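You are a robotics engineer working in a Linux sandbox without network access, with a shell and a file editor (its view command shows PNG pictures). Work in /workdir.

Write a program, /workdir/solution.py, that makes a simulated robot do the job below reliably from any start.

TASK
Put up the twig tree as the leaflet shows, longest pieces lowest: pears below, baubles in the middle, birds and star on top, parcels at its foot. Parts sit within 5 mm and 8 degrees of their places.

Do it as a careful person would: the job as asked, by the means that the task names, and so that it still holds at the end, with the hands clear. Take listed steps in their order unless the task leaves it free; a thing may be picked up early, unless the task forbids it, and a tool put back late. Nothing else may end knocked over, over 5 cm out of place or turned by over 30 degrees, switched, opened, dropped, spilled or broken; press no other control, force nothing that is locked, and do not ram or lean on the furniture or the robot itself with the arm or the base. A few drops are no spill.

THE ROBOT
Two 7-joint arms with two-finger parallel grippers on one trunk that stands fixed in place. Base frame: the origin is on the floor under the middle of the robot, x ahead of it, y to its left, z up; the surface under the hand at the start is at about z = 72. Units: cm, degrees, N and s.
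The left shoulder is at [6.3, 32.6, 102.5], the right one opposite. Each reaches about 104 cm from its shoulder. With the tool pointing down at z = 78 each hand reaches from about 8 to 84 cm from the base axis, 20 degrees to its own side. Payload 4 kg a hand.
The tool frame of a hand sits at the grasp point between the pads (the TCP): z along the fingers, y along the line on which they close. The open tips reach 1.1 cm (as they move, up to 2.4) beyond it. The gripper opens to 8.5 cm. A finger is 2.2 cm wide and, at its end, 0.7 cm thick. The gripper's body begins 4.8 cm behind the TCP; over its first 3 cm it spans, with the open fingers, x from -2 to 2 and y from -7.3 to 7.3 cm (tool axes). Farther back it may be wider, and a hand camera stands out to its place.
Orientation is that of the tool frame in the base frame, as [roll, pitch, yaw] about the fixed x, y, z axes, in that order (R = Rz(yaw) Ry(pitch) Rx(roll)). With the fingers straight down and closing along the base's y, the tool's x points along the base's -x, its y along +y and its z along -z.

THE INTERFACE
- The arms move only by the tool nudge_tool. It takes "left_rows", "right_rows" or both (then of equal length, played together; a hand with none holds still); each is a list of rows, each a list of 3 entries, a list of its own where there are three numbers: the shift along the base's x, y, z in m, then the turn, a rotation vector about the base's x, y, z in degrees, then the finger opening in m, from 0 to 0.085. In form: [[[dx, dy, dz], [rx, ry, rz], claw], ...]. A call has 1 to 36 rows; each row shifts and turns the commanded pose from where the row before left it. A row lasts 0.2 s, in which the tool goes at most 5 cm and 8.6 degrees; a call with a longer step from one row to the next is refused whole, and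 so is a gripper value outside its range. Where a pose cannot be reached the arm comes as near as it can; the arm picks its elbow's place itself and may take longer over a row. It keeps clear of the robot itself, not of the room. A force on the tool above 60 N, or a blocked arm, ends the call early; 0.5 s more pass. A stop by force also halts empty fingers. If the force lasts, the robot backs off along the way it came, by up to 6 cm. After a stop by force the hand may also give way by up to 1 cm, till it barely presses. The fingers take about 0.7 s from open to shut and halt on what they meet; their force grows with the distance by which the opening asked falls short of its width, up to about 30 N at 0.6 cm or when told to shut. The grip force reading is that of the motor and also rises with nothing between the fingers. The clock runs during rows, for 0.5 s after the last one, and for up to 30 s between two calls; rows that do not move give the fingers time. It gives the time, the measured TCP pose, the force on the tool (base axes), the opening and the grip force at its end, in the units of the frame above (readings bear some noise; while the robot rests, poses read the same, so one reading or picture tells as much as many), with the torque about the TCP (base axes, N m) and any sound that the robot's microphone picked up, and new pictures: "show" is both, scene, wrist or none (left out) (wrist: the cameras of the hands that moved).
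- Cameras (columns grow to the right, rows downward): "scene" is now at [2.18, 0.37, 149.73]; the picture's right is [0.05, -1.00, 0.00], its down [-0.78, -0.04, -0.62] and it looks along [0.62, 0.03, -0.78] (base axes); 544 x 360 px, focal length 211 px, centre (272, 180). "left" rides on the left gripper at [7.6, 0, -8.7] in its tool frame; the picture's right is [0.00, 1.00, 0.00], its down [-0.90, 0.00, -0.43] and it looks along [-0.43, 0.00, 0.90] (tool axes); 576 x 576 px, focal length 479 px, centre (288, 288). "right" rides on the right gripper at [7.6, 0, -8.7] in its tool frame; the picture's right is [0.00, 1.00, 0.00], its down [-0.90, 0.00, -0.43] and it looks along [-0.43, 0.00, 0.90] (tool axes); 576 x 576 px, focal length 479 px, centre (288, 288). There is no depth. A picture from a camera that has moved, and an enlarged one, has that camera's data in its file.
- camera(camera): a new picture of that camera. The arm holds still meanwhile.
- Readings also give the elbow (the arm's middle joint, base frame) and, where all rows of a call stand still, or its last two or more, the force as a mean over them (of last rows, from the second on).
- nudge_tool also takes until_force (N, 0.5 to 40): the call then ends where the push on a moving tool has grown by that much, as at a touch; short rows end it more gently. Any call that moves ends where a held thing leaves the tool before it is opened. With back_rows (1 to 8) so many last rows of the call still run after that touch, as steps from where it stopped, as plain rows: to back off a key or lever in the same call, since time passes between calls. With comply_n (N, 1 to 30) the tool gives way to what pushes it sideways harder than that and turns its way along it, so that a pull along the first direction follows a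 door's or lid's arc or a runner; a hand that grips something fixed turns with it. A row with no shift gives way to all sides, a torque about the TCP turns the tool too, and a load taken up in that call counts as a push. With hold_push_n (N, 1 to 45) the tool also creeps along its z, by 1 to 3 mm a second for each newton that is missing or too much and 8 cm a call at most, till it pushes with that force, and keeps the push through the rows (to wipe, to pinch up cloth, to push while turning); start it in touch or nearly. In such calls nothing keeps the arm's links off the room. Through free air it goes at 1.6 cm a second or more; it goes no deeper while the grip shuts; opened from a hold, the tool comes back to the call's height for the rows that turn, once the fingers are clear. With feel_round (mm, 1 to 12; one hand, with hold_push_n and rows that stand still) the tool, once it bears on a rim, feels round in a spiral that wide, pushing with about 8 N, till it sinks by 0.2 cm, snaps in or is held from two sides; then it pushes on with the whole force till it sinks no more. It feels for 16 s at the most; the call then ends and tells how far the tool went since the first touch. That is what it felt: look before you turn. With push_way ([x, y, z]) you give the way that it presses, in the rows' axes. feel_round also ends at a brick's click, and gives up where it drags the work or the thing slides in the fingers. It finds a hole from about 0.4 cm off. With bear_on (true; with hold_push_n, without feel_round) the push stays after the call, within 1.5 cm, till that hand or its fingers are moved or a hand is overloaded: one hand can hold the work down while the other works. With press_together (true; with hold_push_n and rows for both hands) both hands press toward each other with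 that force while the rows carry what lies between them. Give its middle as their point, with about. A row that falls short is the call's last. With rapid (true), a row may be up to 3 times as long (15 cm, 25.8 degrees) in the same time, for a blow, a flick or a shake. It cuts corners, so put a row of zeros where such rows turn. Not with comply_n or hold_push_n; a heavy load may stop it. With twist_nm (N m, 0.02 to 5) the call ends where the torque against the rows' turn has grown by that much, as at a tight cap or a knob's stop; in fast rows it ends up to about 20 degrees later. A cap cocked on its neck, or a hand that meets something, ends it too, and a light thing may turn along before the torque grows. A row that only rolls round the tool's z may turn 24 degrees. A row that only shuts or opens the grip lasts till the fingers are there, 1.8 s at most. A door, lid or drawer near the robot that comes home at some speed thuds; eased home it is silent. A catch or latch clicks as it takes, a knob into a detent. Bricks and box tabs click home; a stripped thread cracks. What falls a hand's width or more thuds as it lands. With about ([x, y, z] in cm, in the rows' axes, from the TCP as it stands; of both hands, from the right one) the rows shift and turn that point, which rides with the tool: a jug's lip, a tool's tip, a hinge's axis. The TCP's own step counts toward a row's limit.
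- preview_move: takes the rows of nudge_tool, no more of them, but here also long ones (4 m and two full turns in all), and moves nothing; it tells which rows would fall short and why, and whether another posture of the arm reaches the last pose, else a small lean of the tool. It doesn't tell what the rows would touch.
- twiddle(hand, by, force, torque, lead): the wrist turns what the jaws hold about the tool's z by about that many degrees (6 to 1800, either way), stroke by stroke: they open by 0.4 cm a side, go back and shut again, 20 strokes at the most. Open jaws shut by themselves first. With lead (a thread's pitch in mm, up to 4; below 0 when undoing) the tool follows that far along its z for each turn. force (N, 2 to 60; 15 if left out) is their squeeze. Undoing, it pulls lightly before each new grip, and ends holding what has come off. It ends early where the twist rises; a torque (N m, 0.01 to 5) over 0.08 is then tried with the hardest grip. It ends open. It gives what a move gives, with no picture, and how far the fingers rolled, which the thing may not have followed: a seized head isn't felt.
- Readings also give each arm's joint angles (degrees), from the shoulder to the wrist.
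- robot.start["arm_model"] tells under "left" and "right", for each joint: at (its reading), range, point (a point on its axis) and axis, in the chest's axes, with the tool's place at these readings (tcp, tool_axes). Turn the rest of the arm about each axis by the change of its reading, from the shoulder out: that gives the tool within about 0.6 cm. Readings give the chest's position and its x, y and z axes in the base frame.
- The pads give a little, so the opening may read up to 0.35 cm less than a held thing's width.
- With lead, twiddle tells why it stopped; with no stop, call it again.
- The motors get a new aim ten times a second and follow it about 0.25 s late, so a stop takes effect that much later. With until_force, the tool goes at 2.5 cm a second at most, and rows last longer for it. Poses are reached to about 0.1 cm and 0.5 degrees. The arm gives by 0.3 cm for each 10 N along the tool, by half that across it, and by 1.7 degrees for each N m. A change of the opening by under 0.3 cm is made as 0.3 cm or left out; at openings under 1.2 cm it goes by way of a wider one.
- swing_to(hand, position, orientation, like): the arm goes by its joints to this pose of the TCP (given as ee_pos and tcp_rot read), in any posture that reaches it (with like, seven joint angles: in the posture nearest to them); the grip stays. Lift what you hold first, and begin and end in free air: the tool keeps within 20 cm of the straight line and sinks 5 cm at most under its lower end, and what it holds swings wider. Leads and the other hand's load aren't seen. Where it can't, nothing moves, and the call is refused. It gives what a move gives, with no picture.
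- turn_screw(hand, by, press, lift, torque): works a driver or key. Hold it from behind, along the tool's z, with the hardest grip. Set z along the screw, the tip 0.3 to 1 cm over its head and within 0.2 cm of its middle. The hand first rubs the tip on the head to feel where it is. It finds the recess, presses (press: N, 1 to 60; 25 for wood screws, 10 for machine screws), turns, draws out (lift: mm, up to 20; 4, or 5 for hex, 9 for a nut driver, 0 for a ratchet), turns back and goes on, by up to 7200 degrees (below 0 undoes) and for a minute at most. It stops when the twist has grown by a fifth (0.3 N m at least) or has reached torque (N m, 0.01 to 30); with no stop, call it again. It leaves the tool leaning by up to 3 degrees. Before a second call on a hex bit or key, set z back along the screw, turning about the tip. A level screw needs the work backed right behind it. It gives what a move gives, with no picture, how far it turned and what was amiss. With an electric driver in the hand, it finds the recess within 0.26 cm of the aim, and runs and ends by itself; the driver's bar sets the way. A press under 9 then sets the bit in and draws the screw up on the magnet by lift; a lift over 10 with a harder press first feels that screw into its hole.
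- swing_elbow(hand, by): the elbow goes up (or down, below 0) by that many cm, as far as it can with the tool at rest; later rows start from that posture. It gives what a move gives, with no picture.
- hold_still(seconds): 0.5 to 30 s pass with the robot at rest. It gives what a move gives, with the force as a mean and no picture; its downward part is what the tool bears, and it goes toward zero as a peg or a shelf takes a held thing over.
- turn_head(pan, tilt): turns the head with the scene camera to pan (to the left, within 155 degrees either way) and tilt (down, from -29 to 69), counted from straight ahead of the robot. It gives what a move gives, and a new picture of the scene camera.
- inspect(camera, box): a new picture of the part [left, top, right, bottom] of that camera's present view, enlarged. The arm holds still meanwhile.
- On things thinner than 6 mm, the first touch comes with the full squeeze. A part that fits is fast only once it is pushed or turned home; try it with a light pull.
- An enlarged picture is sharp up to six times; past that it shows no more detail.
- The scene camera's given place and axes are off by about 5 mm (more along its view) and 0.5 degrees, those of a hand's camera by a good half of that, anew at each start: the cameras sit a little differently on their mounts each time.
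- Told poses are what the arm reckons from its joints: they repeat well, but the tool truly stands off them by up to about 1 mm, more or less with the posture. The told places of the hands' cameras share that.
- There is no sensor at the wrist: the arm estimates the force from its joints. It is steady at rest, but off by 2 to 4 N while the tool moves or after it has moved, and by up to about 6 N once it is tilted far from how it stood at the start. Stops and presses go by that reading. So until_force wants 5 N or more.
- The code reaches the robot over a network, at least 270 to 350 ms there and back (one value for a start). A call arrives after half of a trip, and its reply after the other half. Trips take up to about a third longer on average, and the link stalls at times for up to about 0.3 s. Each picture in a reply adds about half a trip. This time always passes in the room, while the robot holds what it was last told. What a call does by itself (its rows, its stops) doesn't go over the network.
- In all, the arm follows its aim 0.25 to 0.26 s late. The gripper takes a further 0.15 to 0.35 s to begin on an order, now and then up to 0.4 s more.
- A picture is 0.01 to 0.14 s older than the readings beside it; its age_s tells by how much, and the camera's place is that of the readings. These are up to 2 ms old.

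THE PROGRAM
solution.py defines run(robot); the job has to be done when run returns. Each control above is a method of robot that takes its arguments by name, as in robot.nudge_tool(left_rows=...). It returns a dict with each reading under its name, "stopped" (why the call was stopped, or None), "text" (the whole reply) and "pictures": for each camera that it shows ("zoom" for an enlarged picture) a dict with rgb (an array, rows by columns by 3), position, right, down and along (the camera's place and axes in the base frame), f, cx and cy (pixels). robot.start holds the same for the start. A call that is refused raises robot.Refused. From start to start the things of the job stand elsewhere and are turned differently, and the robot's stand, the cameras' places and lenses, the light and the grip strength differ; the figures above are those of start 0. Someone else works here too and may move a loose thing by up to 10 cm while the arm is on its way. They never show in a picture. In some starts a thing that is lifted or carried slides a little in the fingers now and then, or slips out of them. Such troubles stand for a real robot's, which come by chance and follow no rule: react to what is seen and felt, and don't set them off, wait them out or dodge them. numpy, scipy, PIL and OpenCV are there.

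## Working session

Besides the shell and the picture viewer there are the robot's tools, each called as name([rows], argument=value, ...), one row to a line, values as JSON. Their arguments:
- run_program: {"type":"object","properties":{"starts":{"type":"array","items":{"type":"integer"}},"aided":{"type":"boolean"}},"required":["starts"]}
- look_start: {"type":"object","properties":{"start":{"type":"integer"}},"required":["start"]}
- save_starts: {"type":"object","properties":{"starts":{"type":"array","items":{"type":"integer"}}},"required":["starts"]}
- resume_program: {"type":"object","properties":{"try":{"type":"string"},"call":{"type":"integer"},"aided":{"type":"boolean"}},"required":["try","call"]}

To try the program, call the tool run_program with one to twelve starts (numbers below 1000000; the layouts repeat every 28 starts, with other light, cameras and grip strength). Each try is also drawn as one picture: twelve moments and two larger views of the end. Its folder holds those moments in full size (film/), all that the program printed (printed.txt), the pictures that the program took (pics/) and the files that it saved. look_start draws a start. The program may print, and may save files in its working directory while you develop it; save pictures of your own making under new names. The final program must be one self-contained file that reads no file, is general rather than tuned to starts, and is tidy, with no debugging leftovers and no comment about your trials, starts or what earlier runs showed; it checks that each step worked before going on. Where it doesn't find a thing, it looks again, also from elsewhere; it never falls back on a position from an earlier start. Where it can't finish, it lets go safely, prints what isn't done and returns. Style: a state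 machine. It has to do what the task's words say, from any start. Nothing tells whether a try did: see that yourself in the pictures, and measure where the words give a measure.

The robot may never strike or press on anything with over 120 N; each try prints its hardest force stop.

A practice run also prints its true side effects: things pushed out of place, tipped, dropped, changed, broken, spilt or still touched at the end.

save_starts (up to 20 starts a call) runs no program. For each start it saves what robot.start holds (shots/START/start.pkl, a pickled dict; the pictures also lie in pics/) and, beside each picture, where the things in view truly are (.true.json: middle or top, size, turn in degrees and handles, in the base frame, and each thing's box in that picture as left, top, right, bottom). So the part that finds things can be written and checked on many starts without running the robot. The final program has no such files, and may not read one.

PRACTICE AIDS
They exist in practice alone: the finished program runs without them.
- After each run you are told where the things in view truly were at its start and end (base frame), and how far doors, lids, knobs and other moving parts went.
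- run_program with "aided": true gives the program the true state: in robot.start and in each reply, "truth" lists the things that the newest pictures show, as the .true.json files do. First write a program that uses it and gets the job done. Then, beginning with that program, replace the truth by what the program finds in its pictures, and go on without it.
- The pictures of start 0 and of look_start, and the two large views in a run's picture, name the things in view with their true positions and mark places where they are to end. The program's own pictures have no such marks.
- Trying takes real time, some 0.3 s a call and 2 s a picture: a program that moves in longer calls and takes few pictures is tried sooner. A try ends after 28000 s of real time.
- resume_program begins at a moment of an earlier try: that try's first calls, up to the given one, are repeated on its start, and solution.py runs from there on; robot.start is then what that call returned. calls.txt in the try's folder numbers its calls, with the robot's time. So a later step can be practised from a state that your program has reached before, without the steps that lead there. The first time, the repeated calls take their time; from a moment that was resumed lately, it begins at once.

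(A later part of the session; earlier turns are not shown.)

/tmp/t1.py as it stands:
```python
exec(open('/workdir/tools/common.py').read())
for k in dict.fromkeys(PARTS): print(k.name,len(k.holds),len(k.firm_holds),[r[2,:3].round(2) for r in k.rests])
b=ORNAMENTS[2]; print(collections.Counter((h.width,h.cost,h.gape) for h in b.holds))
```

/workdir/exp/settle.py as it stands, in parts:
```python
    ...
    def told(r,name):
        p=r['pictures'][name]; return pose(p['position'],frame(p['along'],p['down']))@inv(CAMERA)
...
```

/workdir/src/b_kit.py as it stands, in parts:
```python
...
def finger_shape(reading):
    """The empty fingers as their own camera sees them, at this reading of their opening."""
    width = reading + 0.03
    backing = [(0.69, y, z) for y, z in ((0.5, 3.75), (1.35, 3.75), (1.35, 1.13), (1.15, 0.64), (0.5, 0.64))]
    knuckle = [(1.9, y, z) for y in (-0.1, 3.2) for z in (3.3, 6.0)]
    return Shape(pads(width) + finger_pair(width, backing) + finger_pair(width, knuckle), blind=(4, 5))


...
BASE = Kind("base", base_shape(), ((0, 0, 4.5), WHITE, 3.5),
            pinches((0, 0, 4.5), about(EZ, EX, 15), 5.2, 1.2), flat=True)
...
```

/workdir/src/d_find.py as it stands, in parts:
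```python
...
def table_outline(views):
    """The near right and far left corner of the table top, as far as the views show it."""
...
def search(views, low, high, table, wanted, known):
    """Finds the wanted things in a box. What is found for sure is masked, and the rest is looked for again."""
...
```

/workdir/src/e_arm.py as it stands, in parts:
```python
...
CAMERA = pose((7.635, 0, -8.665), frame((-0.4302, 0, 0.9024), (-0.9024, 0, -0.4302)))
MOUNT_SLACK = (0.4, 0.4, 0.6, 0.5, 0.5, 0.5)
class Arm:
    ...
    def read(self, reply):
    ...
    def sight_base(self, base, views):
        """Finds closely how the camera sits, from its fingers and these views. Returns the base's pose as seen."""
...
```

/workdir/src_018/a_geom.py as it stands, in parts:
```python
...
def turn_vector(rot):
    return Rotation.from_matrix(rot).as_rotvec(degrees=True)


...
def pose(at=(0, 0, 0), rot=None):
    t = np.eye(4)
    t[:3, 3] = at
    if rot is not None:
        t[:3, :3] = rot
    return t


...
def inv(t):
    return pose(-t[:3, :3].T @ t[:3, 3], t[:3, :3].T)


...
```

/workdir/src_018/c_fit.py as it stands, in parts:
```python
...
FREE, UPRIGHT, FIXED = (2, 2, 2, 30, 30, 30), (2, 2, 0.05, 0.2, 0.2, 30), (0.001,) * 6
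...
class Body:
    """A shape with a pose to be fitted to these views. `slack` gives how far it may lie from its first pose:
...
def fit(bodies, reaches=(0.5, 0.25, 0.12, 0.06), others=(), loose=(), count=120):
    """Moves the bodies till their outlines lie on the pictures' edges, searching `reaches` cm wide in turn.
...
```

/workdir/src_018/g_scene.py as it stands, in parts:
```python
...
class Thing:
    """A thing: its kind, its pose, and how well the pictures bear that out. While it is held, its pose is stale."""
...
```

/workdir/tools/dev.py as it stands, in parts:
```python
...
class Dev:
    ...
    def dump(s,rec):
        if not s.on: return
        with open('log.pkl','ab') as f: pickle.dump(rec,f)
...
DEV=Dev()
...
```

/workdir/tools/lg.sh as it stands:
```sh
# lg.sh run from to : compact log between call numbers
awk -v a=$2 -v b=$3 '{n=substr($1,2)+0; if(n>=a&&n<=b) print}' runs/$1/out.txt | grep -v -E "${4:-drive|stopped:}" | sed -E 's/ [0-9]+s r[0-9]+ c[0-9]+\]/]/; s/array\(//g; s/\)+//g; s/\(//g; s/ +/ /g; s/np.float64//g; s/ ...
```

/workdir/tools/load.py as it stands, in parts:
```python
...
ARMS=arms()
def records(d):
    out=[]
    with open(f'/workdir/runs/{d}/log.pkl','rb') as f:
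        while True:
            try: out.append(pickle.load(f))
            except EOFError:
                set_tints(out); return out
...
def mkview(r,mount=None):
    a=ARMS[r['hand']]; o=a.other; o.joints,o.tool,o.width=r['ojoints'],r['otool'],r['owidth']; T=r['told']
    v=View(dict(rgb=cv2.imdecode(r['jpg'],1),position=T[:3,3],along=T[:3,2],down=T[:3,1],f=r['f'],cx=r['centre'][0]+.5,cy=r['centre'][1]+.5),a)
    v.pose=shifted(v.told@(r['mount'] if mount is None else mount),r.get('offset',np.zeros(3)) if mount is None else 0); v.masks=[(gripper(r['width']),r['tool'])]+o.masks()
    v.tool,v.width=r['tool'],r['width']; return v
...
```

```bash
cd /workdir; bash tools/lg.sh 034_start333 930 1100 | grep -v "^\[[0-9]*\] loc" | head -80; echo; cat exp/t1.py exp/w5.py exp/v3.py
```

```text
[936] hover [-0.33 0.08 0.38 1.21 -0.47 0.18]
[939] hover [-0. -0.03 -0.03 -0.74 -0.31 -0.52]
[940] push None [-0.02 -0.02 -0.02 0.01 -0.06 -0.06] [0.3 0.7 0.4]
[946] == VERIFY bird
[946] SITS bird [-0.06 -0.04 0.03 -2.55 1.28 -5.73]
[946] == CHOOSE bird
[946] == INSPECT bird
[956] INSPECT red parcel True [0.01 -0.03 0.01 -0.97 -0.22 -0.51]
[956] INSPECT white parcel True [0.04 0.03 0.03 -0.27 -0.17 0. ]
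[956] INSPECT purple parcel True [0.01 -0.02 0.01 -0.49 0.08 0.52]
[956] INSPECT long trunk piece True [-0.05 0.01 0.02 -0.14 0.23 0.19]
[956] INSPECT long branch True [0.14 0.02 -0.01 0.79 1.22 -0.29]
[956] INSPECT long branch True [0.12 -0.04 -0.01 -0.07 1.23 -0.14]
[956] INSPECT medium trunk piece True [0.02 0. -0.01 -0.05 -0.01 -0.13]
[956] INSPECT medium branch True [0.15 -0.02 0.02 0.43 1.13 0.03]
[956] INSPECT medium branch True [0.1 -0.02 0.03 -0.09 1.4 0.12]
[956] INSPECT short trunk piece True [-0. 0.01 0.01 0.36 0.12 -0.12]
[956] INSPECT short branch True [0.1 0.02 0.01 0.29 1.21 0.25]
[956] INSPECT short branch True [0.14 0.02 -0.02 0.58 0.9 0.31]
[956] INSPECT star True [-0.02 -0.03 -0.01 -0.03 0.14 0.57]
[956] INSPECT pear True [0.05 0.02 0.02 -0.78 0.46 0. ]
[956] INSPECT pear True [-0.01 -0.03 0.01 -0.24 1.22 0. ]
[956] INSPECT bauble True [-0.07 -0.03 0.01 -0.3 -0.19 -0. ]
[956] INSPECT bauble True [-0.04 0.03 0. 0.35 -0.18 0. ]
[956] INSPECT bird True [-0.06 0.06 0.04 0.71 1.04 0.77]
[956] INSPECT bird True [-0.04 -0.01 0.02 0.22 0.41 -7.91]
[964] INSPECT bird True [-0.03 -0.01 0.01 -0.87 0.97 -9.64]
[964] == CHOOSE bird
[964] options [0.2]
[964] == PICK_UP bird
[964] pick bird [60.35 8.67 95.62] 0.2 right 2.1 3.5 [0.23 0.08 -0.97]
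[968] grip right bird 2.1 2.07 [-0.2 2.1 -0.3]
[969] == CARRY bird
[969] == SEAT bird
[976] hover [0.04 -0.03 0.14 0.73 -0.17 -0.73]
[977] push None [-0.02 0.01 -0.04 0.28 -0.02 -0.33] [2.1 0.2 -0.9]
[983] == VERIFY bird
[983] SITS bird [-0.04 0. 0.01 -0.61 2.04 0.55]
[983] == CHOOSE bird
[983] == INSPECT bird
[994] INSPECT red parcel True [-0.02 -0.05 0.05 -0.77 -0.01 -0.52]
[994] INSPECT white parcel True [0.03 0. 0.09 -0.46 -0.03 -0.19]
[994] INSPECT purple parcel True [-0. -0.05 0.07 -0.57 0.11 0.43]
[994] INSPECT long trunk piece True [-0.06 -0.02 0.08 -0.26 0.29 0.18]
[994] INSPECT long branch True [0.14 0.02 -0.01 0.4 1.26 -0.28]
[994] INSPECT long branch True [0.13 -0.03 0. 0.29 1.3 -0.01]
[994] INSPECT medium trunk piece True [0.02 0.02 -0.02 0.21 0.15 -0.09]
[994] INSPECT medium branch True [0.14 -0.02 0.01 0.44 1.11 -0.01]
[994] INSPECT medium branch True [0.11 -0.02 0.01 0.09 1.05 0.1 ]
[994] INSPECT short trunk piece True [0. 0.03 0.02 0.75 0.16 -0.03]
[994] INSPECT short branch True [0.11 0.02 0.02 0.56 1.13 0.24]
[994] INSPECT short branch True [0.15 0.03 -0.02 0.78 1.01 0.4 ]
[994] INSPECT star True [-0.03 -0.03 0. -0.1 0.29 0.62]
[994] INSPECT pear True [0.05 0.01 0.02 -1.2 0.57 0.01]
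[994] INSPECT pear True [-0.01 -0.05 0.04 -0.71 1.39 0.01]
[994] INSPECT bauble True [0.04 -0.05 0.04 -0.37 -0.32 -0. ]
[994] INSPECT bauble True [-0.03 0.03 -0.01 -0.08 -0.18 -0. ]
[994] INSPECT bird True [-0.07 -0. 0.02 -0.18 1.4 0.09]
[994] INSPECT bird True [0.03 0.02 0.01 -0.01 1. 1.36]
[994] == CHOOSE bird
[994] == FINISH bird

exec(open('/workdir/tools/load.py').read())
DEV.on=False
d=sys.argv[1]
COL=np.array([(128,110,90),(90,50,30),(255,200,0),(255,255,255),(255,0,0),(0,0,255),(160,0,200),(0,160,0),(230,170,110),(0,0,0),(150,150,150),(0,255,255)],np.uint8)
R=[r for r in records(d) if r[0]=='view']
vs=[mkview(r[2]) for r in R[2:26]]
print(table_outline(vs))
corner=np.array([0,-SPAN,TABLE]); maps=[paint_map(v) for v in vs]
counts=tally(vs,maps,corner,0.5,260,4*SPAN)
top=COL[counts.argmax(0)]; top[counts.sum(0)==0]=(0,255,255)
pl=(255*(counts[PLAIN]>0.5*counts.sum(0))).astype(np.uint8)[...,None].repeat(3,2)
ims=[cv2.resize(np.ascontiguousarray(x.transpose(1,0,2)[::-1,::-1]),(384,384),interpolation=cv2.INTER_NEAREST) for x in (top,pl)]
for k in (9,13,16): ims+=[cv2.resize(vs[k].rgb,(384,384)),cv2.resize(COL[maps[k]],(384,384))]
sheet(ims,4)
exec(open('/workdir/exp/w3.py').read().split("if __name__")[0])
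import time
for d in sys.argv[1:]:
    vs,things=survey(d); table=table_outline(vs); t0=time.process_time()
    known=[t for t in things if t.kind.flat]
    found=search(vs,(*table[0],72.15),(*table[1],82),table,PARTS,known)
    bad=[(t.kind.name,round(t.merit,2)) for t in found if min([t.kind.apart(t.pose,o.pose) for o in things if o.kind is t.kind],default=9)>0.7]
    wp=[t for t in DEV.seen if t.kind.name=='white parcel']
    print(d,len(found),'min',[(t.kind.name,round(float(t.merit),2)) for t in sorted(found,key=lambda t:t.merit)[:2]],'white',[round(float(t.merit),2) for t in found if t.kind.name=='white parcel'],'differ',bad,'%.0fs'%(time.process_time()-t0),flush=True)
exec(open('/workdir/tools/load.py').read())
d=sys.argv[1]; calls=[int(a) for a in sys.argv[2:]]
Rs=records(d); R={r[1]:r[2] for r in Rs if r[0]=='view'}
K={k.name:k for k in set(PARTS+RACKS+[BASE,LEAFLET])}
ims=[];lab=[]
for c in calls:
    rec=[r[2] for r in Rs if r[0]=='locate' and r[1]==c][0]
    items=[(K[b[0]].shape,o[0]) for b,o in zip(rec['bodies'],rec['out'])]
    for n in rec['outcams']:
        v=mkview(R[n]); v.pose=rec['outcams'][n]
        ims.append(draw(v,items,480)); lab.append(f'{n} call {c}')
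sheet(ims,min(len(ims),3 if len(ims)!=4 else 2),labels=lab)
```

```bash
cd /workdir; grep -h "sight\|fingers" runs/03[4]*/out.txt runs/025*/out.txt | grep -v TROUBLE | grep sight | sed -E 's/ [0-9]+s r[0-9]+ c[0-9]+\]/]/; s/ +/ /g' | cut -c1-160
```

```text
[79] sight left [0.83 0.94 0.84 0.85 0.95] [-0.08 -0.12 -0.55 0.01 0.12 -0.25] [58.34 5.6 71.99] 0.6951066255569458
[93] sight right [0.85 0.96 0.88 0.87 0.96] [-0.04 0.03 0.67 0.09 -0.04 0.6 ] [58.51 5.68 72. ] 0.9656991362571716
[81] sight left [0.89 0.95 0.91 0.88 0.97] [-0.04 0.14 0.08 0.21 0.03 -0.31] [51.84 -0.13 71.86] 0.9475182890892029
[96] sight right [0.85 0.94 0.9 0.88 0.97] [-0.2 -0.08 0.3 0.07 -0.01 -0.3 ] [51.7 -0.04 72.03] 0.9629330039024353
[81] sight left [0.86 0.95 0.83 0.82 0.96] [-0.13 -0.05 0.23 -0.24 0.27 0.05] [43.19 7.23 71.99] 0.9301435947418213
[97] sight right [0.82 0.94 0.87 0.91 0.96] [ 0.13 -0.24 -0.72 -0.11 0.07 0.59] [42.96 7.37 72. ] 0.953875720500946
[82] sight left [0.79 0.9 0.82 0.81 0.92] [ 0.12 0.08 -0.06 0. 0.01 0.09] [58.21 -1. 71.95] 0.7992284893989563
[96] sight right [0.8 0.93 0.84 0.84 0.94] [ 0.25 0.17 -0.8 0.1 -0.17 -0.2 ] [58.36 -1.08 71.99] 0.8862802386283875
[78] sight left [0.78 0.91 0.78 0.81 0.9 ] [ 0.01 -0.1 0.1 0.03 -0.24 0.12] [61.27 10.85 71.96] 0.6011030673980713
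[94] sight right [0.83 0.23 0.84 0.86 0.96] [ 0.11 0.19 -0.29 0.03 -0.55 1.02] [61.41 10.47 72.18] 0.5368024110794067
[81] sight left [0.83 0.92 0.85 0.87 0.95] [ 0.14 -0.08 -0.13 0.15 0.29 -0.02] [58.2 -6.15 71.91] 0.9605374336242676
[95] sight right [0.86 0.95 0.88 0.87 0.97] [ 0.09 -0.24 0.14 -0.04 -0.09 0.08] [58.01 -5.96 72.01] 0.8090645670890808
[80] sight left [0.81 0.85 0.82 0.8 0.87] [ 0.25 0.12 0.44 -0.38 0.24 -0.27] [47.22 -7.82 71.85] 0.912081778049469
[94] sight right [0.84 0.93 0.88 0.88 0.95] [-0.16 0.11 -0.05 0. 0.13 0.03] [47.23 -8.16 71.93] 0.9302695393562317
[78] sight left [0.81 0.92 0.8 0.83 0.94] [-0.22 0.16 -0.87 0.06 0.16 0.37] [67.17 -4.94 71.99] 0.7533830404281616
[90] sight right [0.8 0.91 0.78 0.83 0.92] [-0.09 -0.1 -0.2 0.06 0.19 -0.25] [67.09 -5.15 71.96] 0.871678352355957
[79] sight left [0.82 0.92 0.84 0.86 0.95] [ 0.35 -0.26 -0.09 -0.01 -0.24 0.13] [56.85 7.57 71.86] 0.8775725364685059
[94] sight right [0.82 0.94 0.85 0.85 0.95] [ 0.03 0.11 0.47 0.15 0.24 -0.33] [56.65 7.52 72.01] 0.9364362359046936
[78] sight left [0.84 0.94 0.84 0.85 0.95] [ 0.04 0.31 0.25 -0.2 0.03 -0.23] [71.32 2.85 71.95] 0.8961191773414612
[90] sight right [0.82 0.93 0.81 0.85 0.94] [-0.1 -0.32 -0.2 0.02 -0.12 -0.07] [71.32 3.01 71.92] 0.9523025751113892
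[77] sight left [0.3 0.92 0.79 0.85 0.95] [ 0.07 0.15 0.29 -0.08 -0.14 -0.56] [65.25 6.94 71.77] 0.7967773675918579
[90] sight right [0.87 0.94 0.83 0.86 0.97] [ 0.04 0.01 -0.47 -0.01 -0.09 -0.17] [65.08 7.11 71.96] 0.9585145115852356
[78] sight left [0.84 0.94 0.83 0.86 0.97] [-0.24 0.12 -0.04 0.12 -0.09 -0. ] [64.64 3.24 71.93] 0.9595357179641724
[90] sight right [0.34 0.92 0.79 0.79 0.95] [ 0.12 0.09 -0.64 0.01 0.02 -0.42] [64.62 3.37 72.1 ] 0.6482203006744385
[78] sight left [0.78 0.92 0.81 0.84 0.95] [-0.25 -0.08 0.2 0.1 0.36 0.16] [74.44 10.04 71.91] 0.9490687251091003
[90] sight right [0.79 0.93 0.81 0.84 0.95] [ 0.09 -0. 0.42 -0.24 -0.2 0.02] [74.72 10.03 72.01] 0.9320404529571533
[79] sight left [0.83 0.93 0.83 0.85 0.96] [ 0.05 -0.02 -0.77 -0.14 -0.34 0.1 ] [56.8 7.55 71.92] 0.9141840934753418
[94] sight right [0.85 0.94 0.86 0.91 0.97] [-0.03 -0.12 -0.05 0.2 -0.11 0.11] [56.56 7.61 72.01] 0.9652307033538818
[78] sight left [0.85 0.94 0.8 0.88 0.96] [ 0.08 0.05 0.01 -0.29 -0.03 -0.03] [72.92 -8.57 71.84] 0.958845853805542
[90] sight right [0.76 0.92 0.79 0.83 0.93] [ 0.15 -0.24 0.02 -0.1 -0.18 0.02] [72.83 -8.43 72.06] 0.8321122527122498
[77] sight left [0.81 0.94 0.84 0.87 0.95] [ 0.08 -0.18 -0.05 0.38 -0.19 0.19] [71.26 2.94 71.93] 0.9503443241119385
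[89] sight right [0.83 0.95 0.83 0.86 0.96] [ 0.37 -0.15 0.08 0.25 -0.22 0.21] [71.39 2.84 72.03] 0.961205244064331
[77] sight left [0.85 0.94 0.82 0.85 0.95] [ 0.16 0.28 -0.33 0.44 0.05 0.04] [67.24 -4.98 71.92] 0.943862795829773
[89] sight right [0.85 0.96 0.84 0.9 0.96] [-0.08 -0.13 0.47 -0.06 -0.14 0.09] [67.13 -5. 72.02] 0.9444038271903992
[81] sight left [0.82 0.91 0.86 0.86 0.94] [-0.01 -0.08 -0.4 -0.3 -0.2 -0.16] [60.12 -7.04 71.92] 0.9302008748054504
[95] sight right [0.85 0.94 0.87 0.86 0.95] [ 0.22 0.13 -0.41 -0.24 0.14 0.04] [60.16 -7.2 71.98] 0.8802815079689026
[78] sight left [0.83 0.95 0.83 0.9 0.96] [-0.16 -0.36 -0.19 -0.11 -0.27 0.03] [61.05 15.12 71.92] 0.9616357684135437
[94] sight right [0.82 0.95 0.82 0.86 0.96] [-0.15 -0.11 0.09 0.13 -0.34 0.07] [61.07 14.88 72.03] 0.8560047745704651
[78] sight left [0.86 0.95 0.83 0.89 0.97] [ 0.17 0.24 0.22 0.19 -0.07 0.09] [63.06 1.63 71.78] 0.5563110709190369
[90] sight right [0.81 0.94 0.83 0.86 0.96] [-0. -0.19 -0.38 -0.26 -0.41 0.24] [63.06 1.93 72.03] 0.8695084452629089
[81] sight left [0.85 0.94 0.86 0.85 0.95] [ 0.07 0.15 0.09 -0.19 0.03 -0.04] [51.78 -0.19 71.99] 0.7539653778076172
[96] sight right [0.84 0.93 0.86 0.87 0.95] [-0.06 0.12 0.34 0.08 -0.28 -0.39] [51.69 -0.08 71.97] 0.9478724598884583
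[78] sight left [0.81 0.93 0.8 0.86 0.95] [-0.2 0.11 0.11 0.11 -0.18 -0.18] [65.21 7.02 71.92] 0.9349650144577026
[91] sight right [0.84 0.94 0.82 0.86 0.95] [-0.08 -0.13 -0.01 -0.26 0.2 0.04] [65.06 7.11 71.96] 0.9446930289268494
[80] sight left [0.81 0.93 0.84 0.85 0.95] [ 0.05 0.17 -0.06 0.11 -0.25 0.1 ] [59.16 -0.92 71.94] 0.7877862453460693
[93] sight right [0.78 0.92 0.31 0.56 0.94] [ 0.11 0.27 0.78 0.05 -0.23 0.18] [59.41 -0.84 71.92] 0.9108336567878723
[78] sight left [0.83 0.94 0.82 0.86 0.96] [ 0.07 -0.11 0.22 -0.1 -0.15 0.23] [60.93 8.59 71.96] 0.9495019316673279
[94] sight right [0.81 0.94 0.8 0.85 0.96] [ 0.13 -0.02 0.01 -0.22 -0.15 0.14] [60.77 8.53 71.95] 0.9425416588783264
```

```bash
cd /workdir; cat tools/common.py; sed -n 1,60p tools/shapefit.py | head -40; grep -l "sight" runs/*/out.txt | while read f; do grep -H "sight " $f | grep -v TROUBLE | python3 -c "
import sys,re
for l in sys.stdin:
    m=re.search(r'sight (\w+) \[([^\]]*)\] \[([^\]]*)\] \[([^\]]*)\] ([\d.]+)',l)
    if m:
        h=[float(x) for x in m[2].split()]
        if min(h)<0.7 or float(m[5])<0.72: print(l.split('/')[1],m[1],h,m[3],round(float(m[5]),2))
"; done; ls runs | head -100 | tr '\n' ' '
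```

```text
import pickle,json,sys,time,glob,os
os.environ.setdefault('OPENBLAS_NUM_THREADS','1')
for _f in sorted(glob.glob('/workdir/src/[a-z]_*.py')):
    exec(compile(open(_f).read(),_f,'exec'))
np.set_printoptions(precision=3,suppress=True,linewidth=170)
def draw(view,items,sz=None,gamma=0.75,spacing=3,others=()):
    im=(255*(view.rgb/255.)**gamma).astype(np.uint8); k=1
    if sz: k=sz/im.shape[0]; im=cv2.resize(im,None,fx=k,fy=k,interpolation=cv2.INTER_AREA if k<1 else cv2.INTER_CUBIC)
    cols=[(0,255,255),(255,0,255),(0,255,0),(255,0,0)]
    for i,(sh,T) in enumerate(items):
        o=Outline(sh,T,view,spacing/k,[x for j,x in enumerate(items) if j!=i]+list(others))
        for p in ((view.project(apply(T,o.points))+0.5)*k-0.5).round().astype(int):
            if 0<=p[0]<im.shape[1] and 0<=p[1]<im.shape[0]: im[p[1],p[0]]=cols[i%4]
    return im
def sheet(ims,cols=4,name='a',labels=None):
    ims=[i.copy() for i in ims]
    if labels:
        for im,l in zip(ims,labels): cv2.putText(im,str(l),(4,14),0,0.45,(255,255,0),1)
    H=max(i.shape[0] for i in ims); W=max(i.shape[1] for i in ims)
    ims=[np.pad(i,((0,H-i.shape[0]),(0,W-i.shape[1]),(0,0))) for i in ims]
    while len(ims)%cols: ims.append(np.zeros_like(ims[0]))
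    cv2.imwrite(f'/workdir/view/{name}.png',np.vstack([np.hstack(ims[i:i+cols]) for i in range(0,len(ims),cols)])[...,::-1])
def triang(views,pix):
    A=np.zeros((3,3));b=np.zeros(3)
    for v,p in zip(views,pix):
        r=v.ray(p); M=np.eye(3)-np.outer(r,r); A+=M; b+=M@v.eye
    X=np.linalg.solve(A,b); return X,[float(np.linalg.norm(np.cross(v.ray(p),X-v.eye)).round(3)) for v,p in zip(views,pix)]
class _Dev:
    def log(s,*a): pass
    def view(s,v): pass
    def dump(s,r): pass
DEV=_Dev()
def crop(view,things,sz=200,pad=1.25,others=()):
    sh,T=things[0]; c=apply(T,sh.centre); r=max(sh.radius*pad,2.2)*view.scale(c); p=view.project(c); k=sz/(2*r)
    M=np.array([[k,0,sz/2-k*p[0]],[0,k,sz/2-k*p[1]]]); im=cv2.warpAffine((255*(view.rgb/255.)**0.75).astype(np.uint8),M,(sz,sz),flags=cv2.INTER_CUBIC if k>1 else cv2.INTER_LINEAR)
    for i,(sh,T) in enumerate(things):
        o=Outline(sh,T,view,3/k,list(others)+[x for j,x in enumerate(things) if j!=i])
        for q in (view.project(apply(T,o.points))*k+M[:,2]).round().astype(int):
            if 0<=q.min() and q.max()<sz: im[q[1],q[0]]=[(0,255,255),(255,0,255),(0,255,0)][i%3]
    return im
from scipy.optimize import least_squares
def pv(x): return pose(x[:3],cv2.Rodrigues(np.array(x[3:6],float))[0])
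def shapefit(build,par,free,obs,poses,mounts,reaches=(0.4,0.2,0.1,0.06,0.05),pslack=None,mslack=(.3,.3,.3,.5,.5,.5),vslack=None,verbose=True):
    """build(par,key)->(solids,marks,blind); obs: list of (view,key,posekey,mountkey); poses: dict; mounts: dict"""
    par=dict(par); pk=list(poses); mk=list(mounts); P0=dict(poses); M0=dict(mounts); nf=len(free)
    nv=len(obs) if vslack is not None else 0
    x=np.r_[[par[k] for k in free],np.zeros(6*(len(pk)+len(mk)+nv))]; x0=x.copy()
    def unpack(x):
        p=dict(par); p.update(zip(free,x[:nf])); D=x[nf:].reshape(-1,6)
        return p,{k:P0[k]@pv(D[i]) for i,k in enumerate(pk)},{k:M0[k]@pv(D[len(pk)+i]) for i,k in enumerate(mk)},[pv(d) for d in D[len(pk)+len(mk):]]
    sl=lambda s:np.r_[s[:3],np.radians(s[3:])]
    sig=np.concatenate([np.full(nf,0.3)]+[sl((pslack or {}).get(k,(3,3,3,40,40,40))) for k in pk]+[sl(mslack)]*len(mk)+([sl(vslack)]*nv if nv else []))
    for reach in reaches:
        p,PP,MM,VV=unpack(x); S={k:Shape(*build(p,k)) for k in {o[1] for o in obs}}; data=[]
        for i,(v,k,a,m) in enumerate(obs):
            v.pose=v.told@MM[m]@(VV[i] if nv else np.eye(4)); sh=S[k]; T=PP[a]; o=Outline(sh,T,v,5)
            px=v.project(apply(T,o.points)); sc=v.scale(apply(T,sh.centre)); w=max(reach*sc,2.5); off,st=find_edges(v,px,o.normals,w)
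            tr=st/(1+(off/(w*0.6))**2)**2; j=np.arange(len(px)),tr.argmax(1); keep=tr[j]>0.15
            pts=o.points[keep]; own=o.owners[keep]; n=o.normals[keep]; tgt=((px*o.normals).sum(1)+off[j])[keep]
            allv=np.vstack([sh.points,sh.marks[:,:2].reshape(-1,3)]); first=np.cumsum([0]+[len(s) for s in sh.solids])
            I=np.zeros((len(pts),2),int); lam=np.zeros(len(pts))
            for s in set(own):
                if s>=0:
                    idx=first[s]+cv2.convexHull(v.project(apply(T,sh.solids[s])).astype(np.float32),returnPoints=False)[:,0]; E=np.column_stack([idx,np.roll(idx,-1)])
                else: E=first[-1]+np.arange(2*len(sh.marks)).reshape(-1,2)
                A,B=allv[E[:,0]],allv[E[:,1]]; q=pts[own==s][:,None]
                l=np.clip(((q-A)*(B-A)).sum(2)/np.maximum(((B-A)**2).sum(1),1e-12),0,1); d=np.linalg.norm(A+l[...,None]*(B-A)-q,axis=2); e=d.argmin(1)
                I[own==s]=E[e]; lam[own==s]=l[np.arange(len(e)),e]
            data.append((I,lam[:,None],n,tgt,np.sqrt(st[j][keep])/w*3,sc))
        def res(x,raw=False):
            p,PP,MM,VV=unpack(x); A={}
            for k in S:
                b=build(p,k); A[k]=np.vstack([np.asarray(s[0],float) for s in b[0]]+[np.array(b[1],float).reshape(-1,3,3)[:,:2].reshape(-1,3)])
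            out=[]
            for i,((v,k,a,m),(I,lam,n,tgt,w,sc)) in enumerate(zip(obs,data)):
                v.pose=v.told@MM[m]@(VV[i] if nv else np.eye(4)); r=(v.project(apply(PP[a],A[k][I[:,0]]*(1-lam)+A[k][I[:,1]]*lam))*n).sum(1)-tgt
                out.append(r/sc if raw else r*w)
            return out if raw else np.concatenate(out)
        for it in range(4):
            r=res(x); J=np.column_stack([(res(x+1e-5*e)-r)/1e-5 for e in np.eye(len(x))]) if it%2==0 else J
018_start41 left [0.8, 0.95, 0.87, 0.87, 0.97] -0.09 -0.3  -0.1   0.15  0.2  -0.22 0.61
018_start43 left [0.79, 0.89, 0.8, 0.81, 0.94]  0.04 -0.02 -0.1  -0.17 -0.21 -0.03 0.69
021_start50 left [0.38, 0.93, 0.72, 0.84, 0.91] -0.07  0.18 -0.17 -0.05  0.19 -0.41 0.86
022_start58 right [0.82, 0.94, 0.86, 0.85, 0.92]  0.05  0.24 -0.03  0.34 -0.19 -0.03 0.71
022_start59 right [0.86, 0.96, 0.82, 0.86, 0.93]  0.06  0.24 -0.47  0.18  0.19 -0.28 0.42
022_start60 left [0.22, 0.93, 0.62, 0.82, 0.39] -0.05 -0.13 -0.02  0.03 -0.05 -0.05 0.96
022_start62 left [0.23, 0.93, 0.8, 0.83, 0.92] -0.39  0.1   0.93 -0.03  0.14  0.01 0.77
022_start62 right [0.67, 0.9, 0.78, 0.8, 0.96]  0.07  0.18  0.05 -0.42 -0.05 -0.18 0.93
023_start64 right [0.28, 0.92, 0.81, 0.83, 0.92]  0.24  0.22 -0.01 -0.25 -0.14  0.18 0.92
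023_start73 right [0.82, 0.94, 0.84, 0.85, 0.97] -0.16  0.11 -0.16  0.06  0.03  0.35 0.67
023_start98 right [0.83, 0.93, 0.84, 0.68, 0.97] -0.03  0.15 -0.38  0.1   0.18 -0.29 0.76
025_start107 left [0.86, 0.95, 0.83, 0.89, 0.97]  0.17  0.24  0.22  0.19 -0.07  0.09 0.56
025_start110 right [0.78, 0.92, 0.31, 0.56, 0.94]  0.11  0.27  0.78  0.05 -0.23  0.18 0.91
034_start208 left [0.83, 0.94, 0.84, 0.85, 0.95] -0.08 -0.12 -0.55  0.01  0.12 -0.25 0.7
034_start262 left [0.78, 0.91, 0.78, 0.81, 0.9]  0.01 -0.1   0.1   0.03 -0.24  0.12 0.6
034_start262 right [0.83, 0.23, 0.84, 0.86, 0.96]  0.11  0.19 -0.29  0.03 -0.55  1.02 0.54
034_start333 left [0.3, 0.92, 0.79, 0.85, 0.95]  0.07  0.15  0.29 -0.08 -0.14 -0.56 0.8
034_start342 right [0.34, 0.92, 0.79, 0.79, 0.95]  0.12  0.09 -0.64  0.01  0.02 -0.42 0.65
015_start1 015_start10 015_start14 015_start24 016_start16 016_start19 016_start24 016_start6 017_start11 017_start12 017_start19 017_start24 018_start41 018_start43 018_start45 018_start46 019_start12 019_start3 020_start8 020_start9 021_start48 021_start50 021_start51 021_start53 021_start54 021_start55 022_start56 022_start57 022_start58 022_start59 022_start60 022_start61 022_start62 022_start63 022_start66 022_start67 022_start68 022_start70 023_start64 023_start65 023_start69 023_start71 023_start72 023_start73 023_start74 023_start75 023_start77 023_start80 023_start90 023_start98 024_start3 024_start75 025_start100 025_start101 025_start102 025_start103 025_start104 025_start105 025_start106 025_start107 025_start108 025_start109 025_start110 025_start71 034_start208 034_start220 034_start225 034_start226 034_start262 034_start265 034_start283 034_start300 034_start325 034_start327 034_start333 034_start342 
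```

```bash
cd /workdir; cat > exp/c2.py <<'EOF'
exec(open('/workdir/tools/load.py').read())
import re
def calib_data(d):
    f=f'/workdir/exp/cal2_{d}.pkl'
    if os.path.exists(f): return pickle.load(open(f,'rb'))
    txt=open(f'/workdir/runs/{d}/out.txt').read()
    ends=[int(m) for m in re.findall(r'\[(\d+) [^\]]*\] sight ',txt)][:2]
    R=[r[2] for r in records(d) if r[0]=='view' and r[2]['call']<=ends[1]]
    fing=R[:2]; rest=R[2:]
    right=rest[-5:]; left=rest[-10:-5]; sv=rest[:-10]
    vs=[mkview(r) for r in sv]; table=table_outline(vs)
    base=search(vs,(*table[0],73),(*table[1],77.5),table,[BASE],[])[0]
    out=dict(fing=fing,left=left,right=right,base=base.pose); pickle.dump(out,open(f,'wb')); return out
def setup(D,name):
    a=ARMS[name]; r=[x for x in D['fing'] if x['hand']==name][0]; a.mount=D[name][0]['mount']; a.offset=np.zeros(3)
    v=mkview(r,a.mount); v.masks=[]; a.fingers=Body(finger_shape(r['width']),v.told@inv(CAMERA),[v],FIXED)
    return a,[mkview(x) for x in D[name]]
if __name__=='__main__':
    DEV.log=lambda *a: print('   ',*a)
    def show(T): return np.r_[T[:3,3],turn_vector(T[:3,:3])]
    for d in sys.argv[1:]:
        D=calib_data(d); print(d,show(D['base']))
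        for name in('left','right'):
            a,vs=setup(D,name); print('  ',name,[x['hand'][0] for x in D[name]],show(a.mount)); p=a.sight_base(Thing(BASE,D['base']),vs); print('     ',show(p))
EOF
python3 exp/c2.py 034_start333 034_start342 034_start262 025_start110 025_start107
```

```text
034_start333 [65.036  7.132 71.991 -0.039  0.17  26.202]
   left ['l', 'l', 'l', 'l', 'l'] [ 0.103  0.174  0.146 -0.04  -0.15  -0.083]
    sight left [0.304 0.92  0.789 0.848 0.949] [ 0.066  0.148  0.287 -0.082 -0.14  -0.557] [65.25   6.944 71.765] 0.7967534065246582
      [65.25   6.944 71.765 -0.224  0.308 26.658]
   right ['r', 'r', 'r', 'r', 'r'] [ 0.033 -0.006 -0.52  -0.012 -0.037 -0.053]
    sight right [0.867 0.943 0.835 0.858 0.973] [ 0.036  0.011 -0.472 -0.009 -0.091 -0.172] [65.085  7.108 71.964] 0.9585173726081848
      [65.085  7.108 71.964 -0.015  0.118 26.235]
034_start342 [ 64.611   3.297  72.11   -0.107  -0.015 113.527]
   left ['l', 'l', 'l', 'l', 'l'] [-0.24   0.079 -0.104 -0.013 -0.07   0.011]
    sight left [0.838 0.941 0.829 0.863 0.965] [-0.235  0.122 -0.044  0.117 -0.094 -0.005] [64.642  3.244 71.934] 0.9595381021499634
      [ 64.642   3.244  71.934  -0.131   0.118 113.541]
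   right ['r', 'r', 'r', 'r', 'r'] [ 0.154  0.008 -0.579 -0.007 -0.021 -0.197]
    sight right [0.341 0.923 0.79  0.793 0.955] [ 0.123  0.094 -0.636  0.01   0.021 -0.423] [64.625  3.373 72.096] 0.6482261419296265
      [ 64.625   3.373  72.096  -0.117   0.235 113.826]
034_start262 [ 61.293  10.957  71.876   0.069  -0.004 -86.854]
   left ['l', 'l', 'l', 'l', 'l'] [-0.047 -0.18   0.181 -0.055 -0.022  0.047]
    sight left [0.774 0.911 0.783 0.81  0.901] [ 0.009 -0.103  0.102  0.025 -0.241  0.117] [61.273 10.848 71.961] 0.6010963320732117
      [ 61.273  10.848  71.961   0.062   0.016 -86.878]
   right ['r', 'r', 'r', 'r', 'r'] [-0.076 -0.042 -0.081  0.023  0.004  0.227]
    sight right [0.83  0.23  0.843 0.856 0.956] [ 0.108  0.194 -0.286  0.034 -0.553  1.016] [61.414 10.47  72.179] 0.5367960333824158
      [ 61.414  10.47   72.179  -0.117   0.128 -87.634]
025_start110 [59.467 -0.871 72.073 -0.244 -0.092 53.564]
   left ['l', 'l', 'l', 'l', 'l'] [ 0.004  0.1    0.025 -0.013 -0.072  0.014]
    sight left [0.811 0.931 0.845 0.85  0.951] [ 0.051  0.17  -0.062  0.107 -0.248  0.097] [59.165 -0.918 71.944] 0.7877731323242188
      [59.165 -0.918 71.944 -0.144  0.128 53.48 ]
   right ['r', 'r', 'r', 'r', 'r'] [ 0.055  0.266  0.795 -0.017  0.008  0.08 ]
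    sight right [0.785 0.924 0.307 0.558 0.942] [ 0.111  0.272  0.782  0.051 -0.226  0.185] [59.409 -0.84  71.924] 0.9108473658561707
      [59.409 -0.84  71.924 -0.324 -0.038 53.512]
025_start107 [ 62.788   1.76   72.329  -0.387   0.325 -88.659]
   left ['l', 'l', 'l', 'l', 'l'] [ 0.097  0.159 -0.016 -0.058  0.075 -0.076]
    sight left [0.864 0.949 0.828 0.888 0.968] [ 0.169  0.238  0.222  0.192 -0.068  0.085] [63.056  1.627 71.781] 0.5563110709190369
      [ 63.056   1.627  71.781  -0.149   0.065 -88.927]
   right ['r', 'r', 'r', 'r', 'r'] [-0.071 -0.162 -0.41   0.046 -0.153  0.008]
    sight right [0.808 0.938 0.831 0.856 0.962] [-0.002 -0.186 -0.384 -0.258 -0.408  0.243] [63.06   1.928 72.029] 0.8695205450057983
      [ 63.06    1.928  72.029  -0.178   0.144 -88.853]
```

```bash
cd /workdir; cat > exp/c3.py <<'EOF'
exec(open('/workdir/exp/c2.py').read().split("if __name__")[0])
def show(T): return np.r_[T[:3,3],turn_vector(T[:3,:3])]
np.set_printoptions(precision=2)
for d in sys.argv[1:]:
    D=calib_data(d)
    for name in('left','right'):
        res=[]
        for label,reaches in dict(A=(0.6,0.4,0.2,0.1,0.06,0.04),B=(0.3,0.2,0.1,0.06,0.04),C=(0.6,0.4,0.3,0.3,0.2,0.2,0.1,0.06,0.04),D=(1.0,0.7,0.5,0.3,0.2,0.1,0.06,0.04),E=(0.4,0.3,0.2,0.15,0.1,0.1,0.06,0.04)).items():
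            a,vs=setup(D,name); [v]=a.fingers.views
            body=Body(BASE.shape,D['base'],vs,(1,1,1,.1,.1,3)); t=time.process_time()
            [c]=fit([a.fingers,body],reaches,loose=[([v]+vs,MOUNT_SLACK)],count=300)
            res.append((label,np.array([h.mean() for h in body.hits.values()]),round(a.fingers.score,2),show(a.mount@c),body.pose[:3,3],round(time.process_time()-t,1)))
        if min(min(r[1].min(),r[2]) for r in res)<0.72:
            print(d,name)
            for r in res: print('    ',*r)
EOF
python3 exp/c3.py 034_start333 034_start342 034_start262 025_start110 025_start107 034_start208
```

```text
034_start333 left
     A [0.3  0.92 0.79 0.85 0.95] 0.8 [ 0.07  0.15  0.29 -0.08 -0.14 -0.56] [65.25  6.94 71.77] 0.4
     B [0.3  0.92 0.79 0.85 0.95] 0.8 [ 0.07  0.15  0.29 -0.08 -0.14 -0.56] [65.25  6.94 71.76] 0.3
     C [0.3  0.92 0.79 0.85 0.95] 0.8 [ 0.07  0.15  0.29 -0.08 -0.14 -0.56] [65.25  6.94 71.76] 0.6
     D [0.3  0.92 0.79 0.85 0.95] 0.8 [ 0.07  0.15  0.29 -0.08 -0.14 -0.56] [65.25  6.94 71.76] 0.4
     E [0.3  0.92 0.79 0.85 0.95] 0.8 [ 0.07  0.15  0.29 -0.08 -0.14 -0.56] [65.25  6.94 71.76] 0.3
034_start342 right
     A [0.34 0.92 0.79 0.79 0.95] 0.65 [ 0.12  0.09 -0.64  0.01  0.02 -0.42] [64.62  3.37 72.1 ] 0.2
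     B [0.34 0.92 0.79 0.79 0.95] 0.65 [ 0.12  0.09 -0.64  0.01  0.02 -0.42] [64.62  3.37 72.1 ] 0.2
     C [0.34 0.92 0.79 0.8  0.95] 0.65 [ 0.12  0.09 -0.64  0.01  0.02 -0.43] [64.62  3.37 72.1 ] 0.3
     D [0.34 0.92 0.79 0.79 0.95] 0.65 [ 0.12  0.09 -0.64  0.01  0.02 -0.42] [64.62  3.37 72.1 ] 0.3
     E [0.34 0.92 0.79 0.79 0.95] 0.65 [ 0.12  0.09 -0.64 -0.    0.03 -0.44] [64.62  3.37 72.1 ] 0.3
034_start262 left
     A [0.77 0.91 0.78 0.81 0.9 ] 0.6 [ 0.01 -0.1   0.1   0.03 -0.24  0.12] [61.27 10.85 71.96] 0.3
     B [0.77 0.91 0.78 0.81 0.9 ] 0.6 [ 0.01 -0.1   0.1   0.03 -0.24  0.12] [61.27 10.85 71.96] 0.2
     C [0.77 0.91 0.78 0.81 0.9 ] 0.6 [ 0.01 -0.1   0.1   0.03 -0.24  0.12] [61.27 10.85 71.96] 0.4
     D [0.77 0.91 0.78 0.81 0.9 ] 0.6 [ 0.01 -0.1   0.1   0.03 -0.24  0.12] [61.27 10.85 71.96] 0.3
     E [0.77 0.91 0.78 0.81 0.9 ] 0.6 [ 0.01 -0.1   0.1   0.03 -0.24  0.12] [61.27 10.85 71.96] 0.4
034_start262 right
     A [0.83 0.23 0.84 0.86 0.96] 0.54 [ 0.11  0.19 -0.29  0.03 -0.55  1.02] [61.41 10.47 72.18] 0.3
     B [0.82 0.25 0.84 0.87 0.96] 0.55 [ 0.1   0.2  -0.27  0.07 -0.54  1.09] [61.42 10.48 72.17] 0.2
     C [0.83 0.23 0.84 0.86 0.96] 0.54 [ 0.11  0.19 -0.29  0.03 -0.55  1.02] [61.41 10.47 72.18] 0.4
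     D [0.83 0.23 0.84 0.86 0.96] 0.54 [ 0.11  0.19 -0.29  0.03 -0.55  1.02] [61.41 10.47 72.18] 0.3
     E [0.83 0.23 0.84 0.86 0.96] 0.54 [ 0.11  0.19 -0.29  0.03 -0.55  1.01] [61.41 10.47 72.18] 0.3
025_start110 right
     A [0.78 0.92 0.31 0.56 0.94] 0.91 [ 0.11  0.27  0.78  0.05 -0.23  0.19] [59.41 -0.84 71.92] 0.3
     B [0.79 0.92 0.31 0.56 0.94] 0.91 [ 0.11  0.27  0.78  0.05 -0.23  0.19] [59.41 -0.84 71.92] 0.3
     C [0.78 0.92 0.31 0.56 0.94] 0.91 [ 0.11  0.27  0.78  0.05 -0.23  0.19] [59.41 -0.84 71.92] 0.5
     D [0.79 0.92 0.31 0.56 0.94] 0.91 [ 0.11  0.27  0.78  0.05 -0.23  0.19] [59.41 -0.84 71.92] 0.5
     E [0.78 0.92 0.31 0.56 0.94] 0.91 [ 0.11  0.27  0.78  0.05 -0.23  0.2 ] [59.41 -0.84 71.92] 0.4
025_start107 left
     A [0.86 0.95 0.83 0.89 0.97] 0.56 [ 0.17  0.24  0.22  0.19 -0.07  0.09] [63.06  1.63 71.78] 0.4
     B [0.86 0.95 0.83 0.89 0.97] 0.56 [ 0.17  0.24  0.22  0.19 -0.07  0.09] [63.06  1.63 71.78] 0.3
     C [0.86 0.95 0.83 0.89 0.97] 0.56 [ 0.17  0.24  0.22  0.19 -0.07  0.09] [63.06  1.63 71.78] 0.5
     D [0.86 0.95 0.83 0.89 0.97] 0.56 [ 0.17  0.24  0.22  0.19 -0.07  0.09] [63.06  1.63 71.78] 0.5
     E [0.86 0.95 0.83 0.89 0.97] 0.56 [ 0.17  0.24  0.22  0.19 -0.07  0.09] [63.06  1.63 71.78] 0.4
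034_start208 left
     A [0.83 0.94 0.84 0.85 0.95] 0.7 [-0.08 -0.12 -0.55  0.01  0.12 -0.25] [58.34  5.6  71.99] 0.2
     B [0.83 0.94 0.84 0.85 0.95] 0.7 [-0.08 -0.12 -0.55  0.01  0.12 -0.25] [58.34  5.6  71.99] 0.2
     C [0.83 0.94 0.84 0.85 0.95] 0.7 [-0.08 -0.12 -0.55  0.01  0.12 -0.25] [58.34  5.6  71.99] 0.4
     D [0.83 0.94 0.84 0.85 0.95] 0.7 [-0.08 -0.12 -0.55  0.01  0.12 -0.25] [58.34  5.6  71.99] 0.3
     E [0.83 0.94 0.84 0.85 0.95] 0.69 [-0.08 -0.12 -0.55  0.01  0.12 -0.25] [58.34  5.6  71.99] 0.3
```

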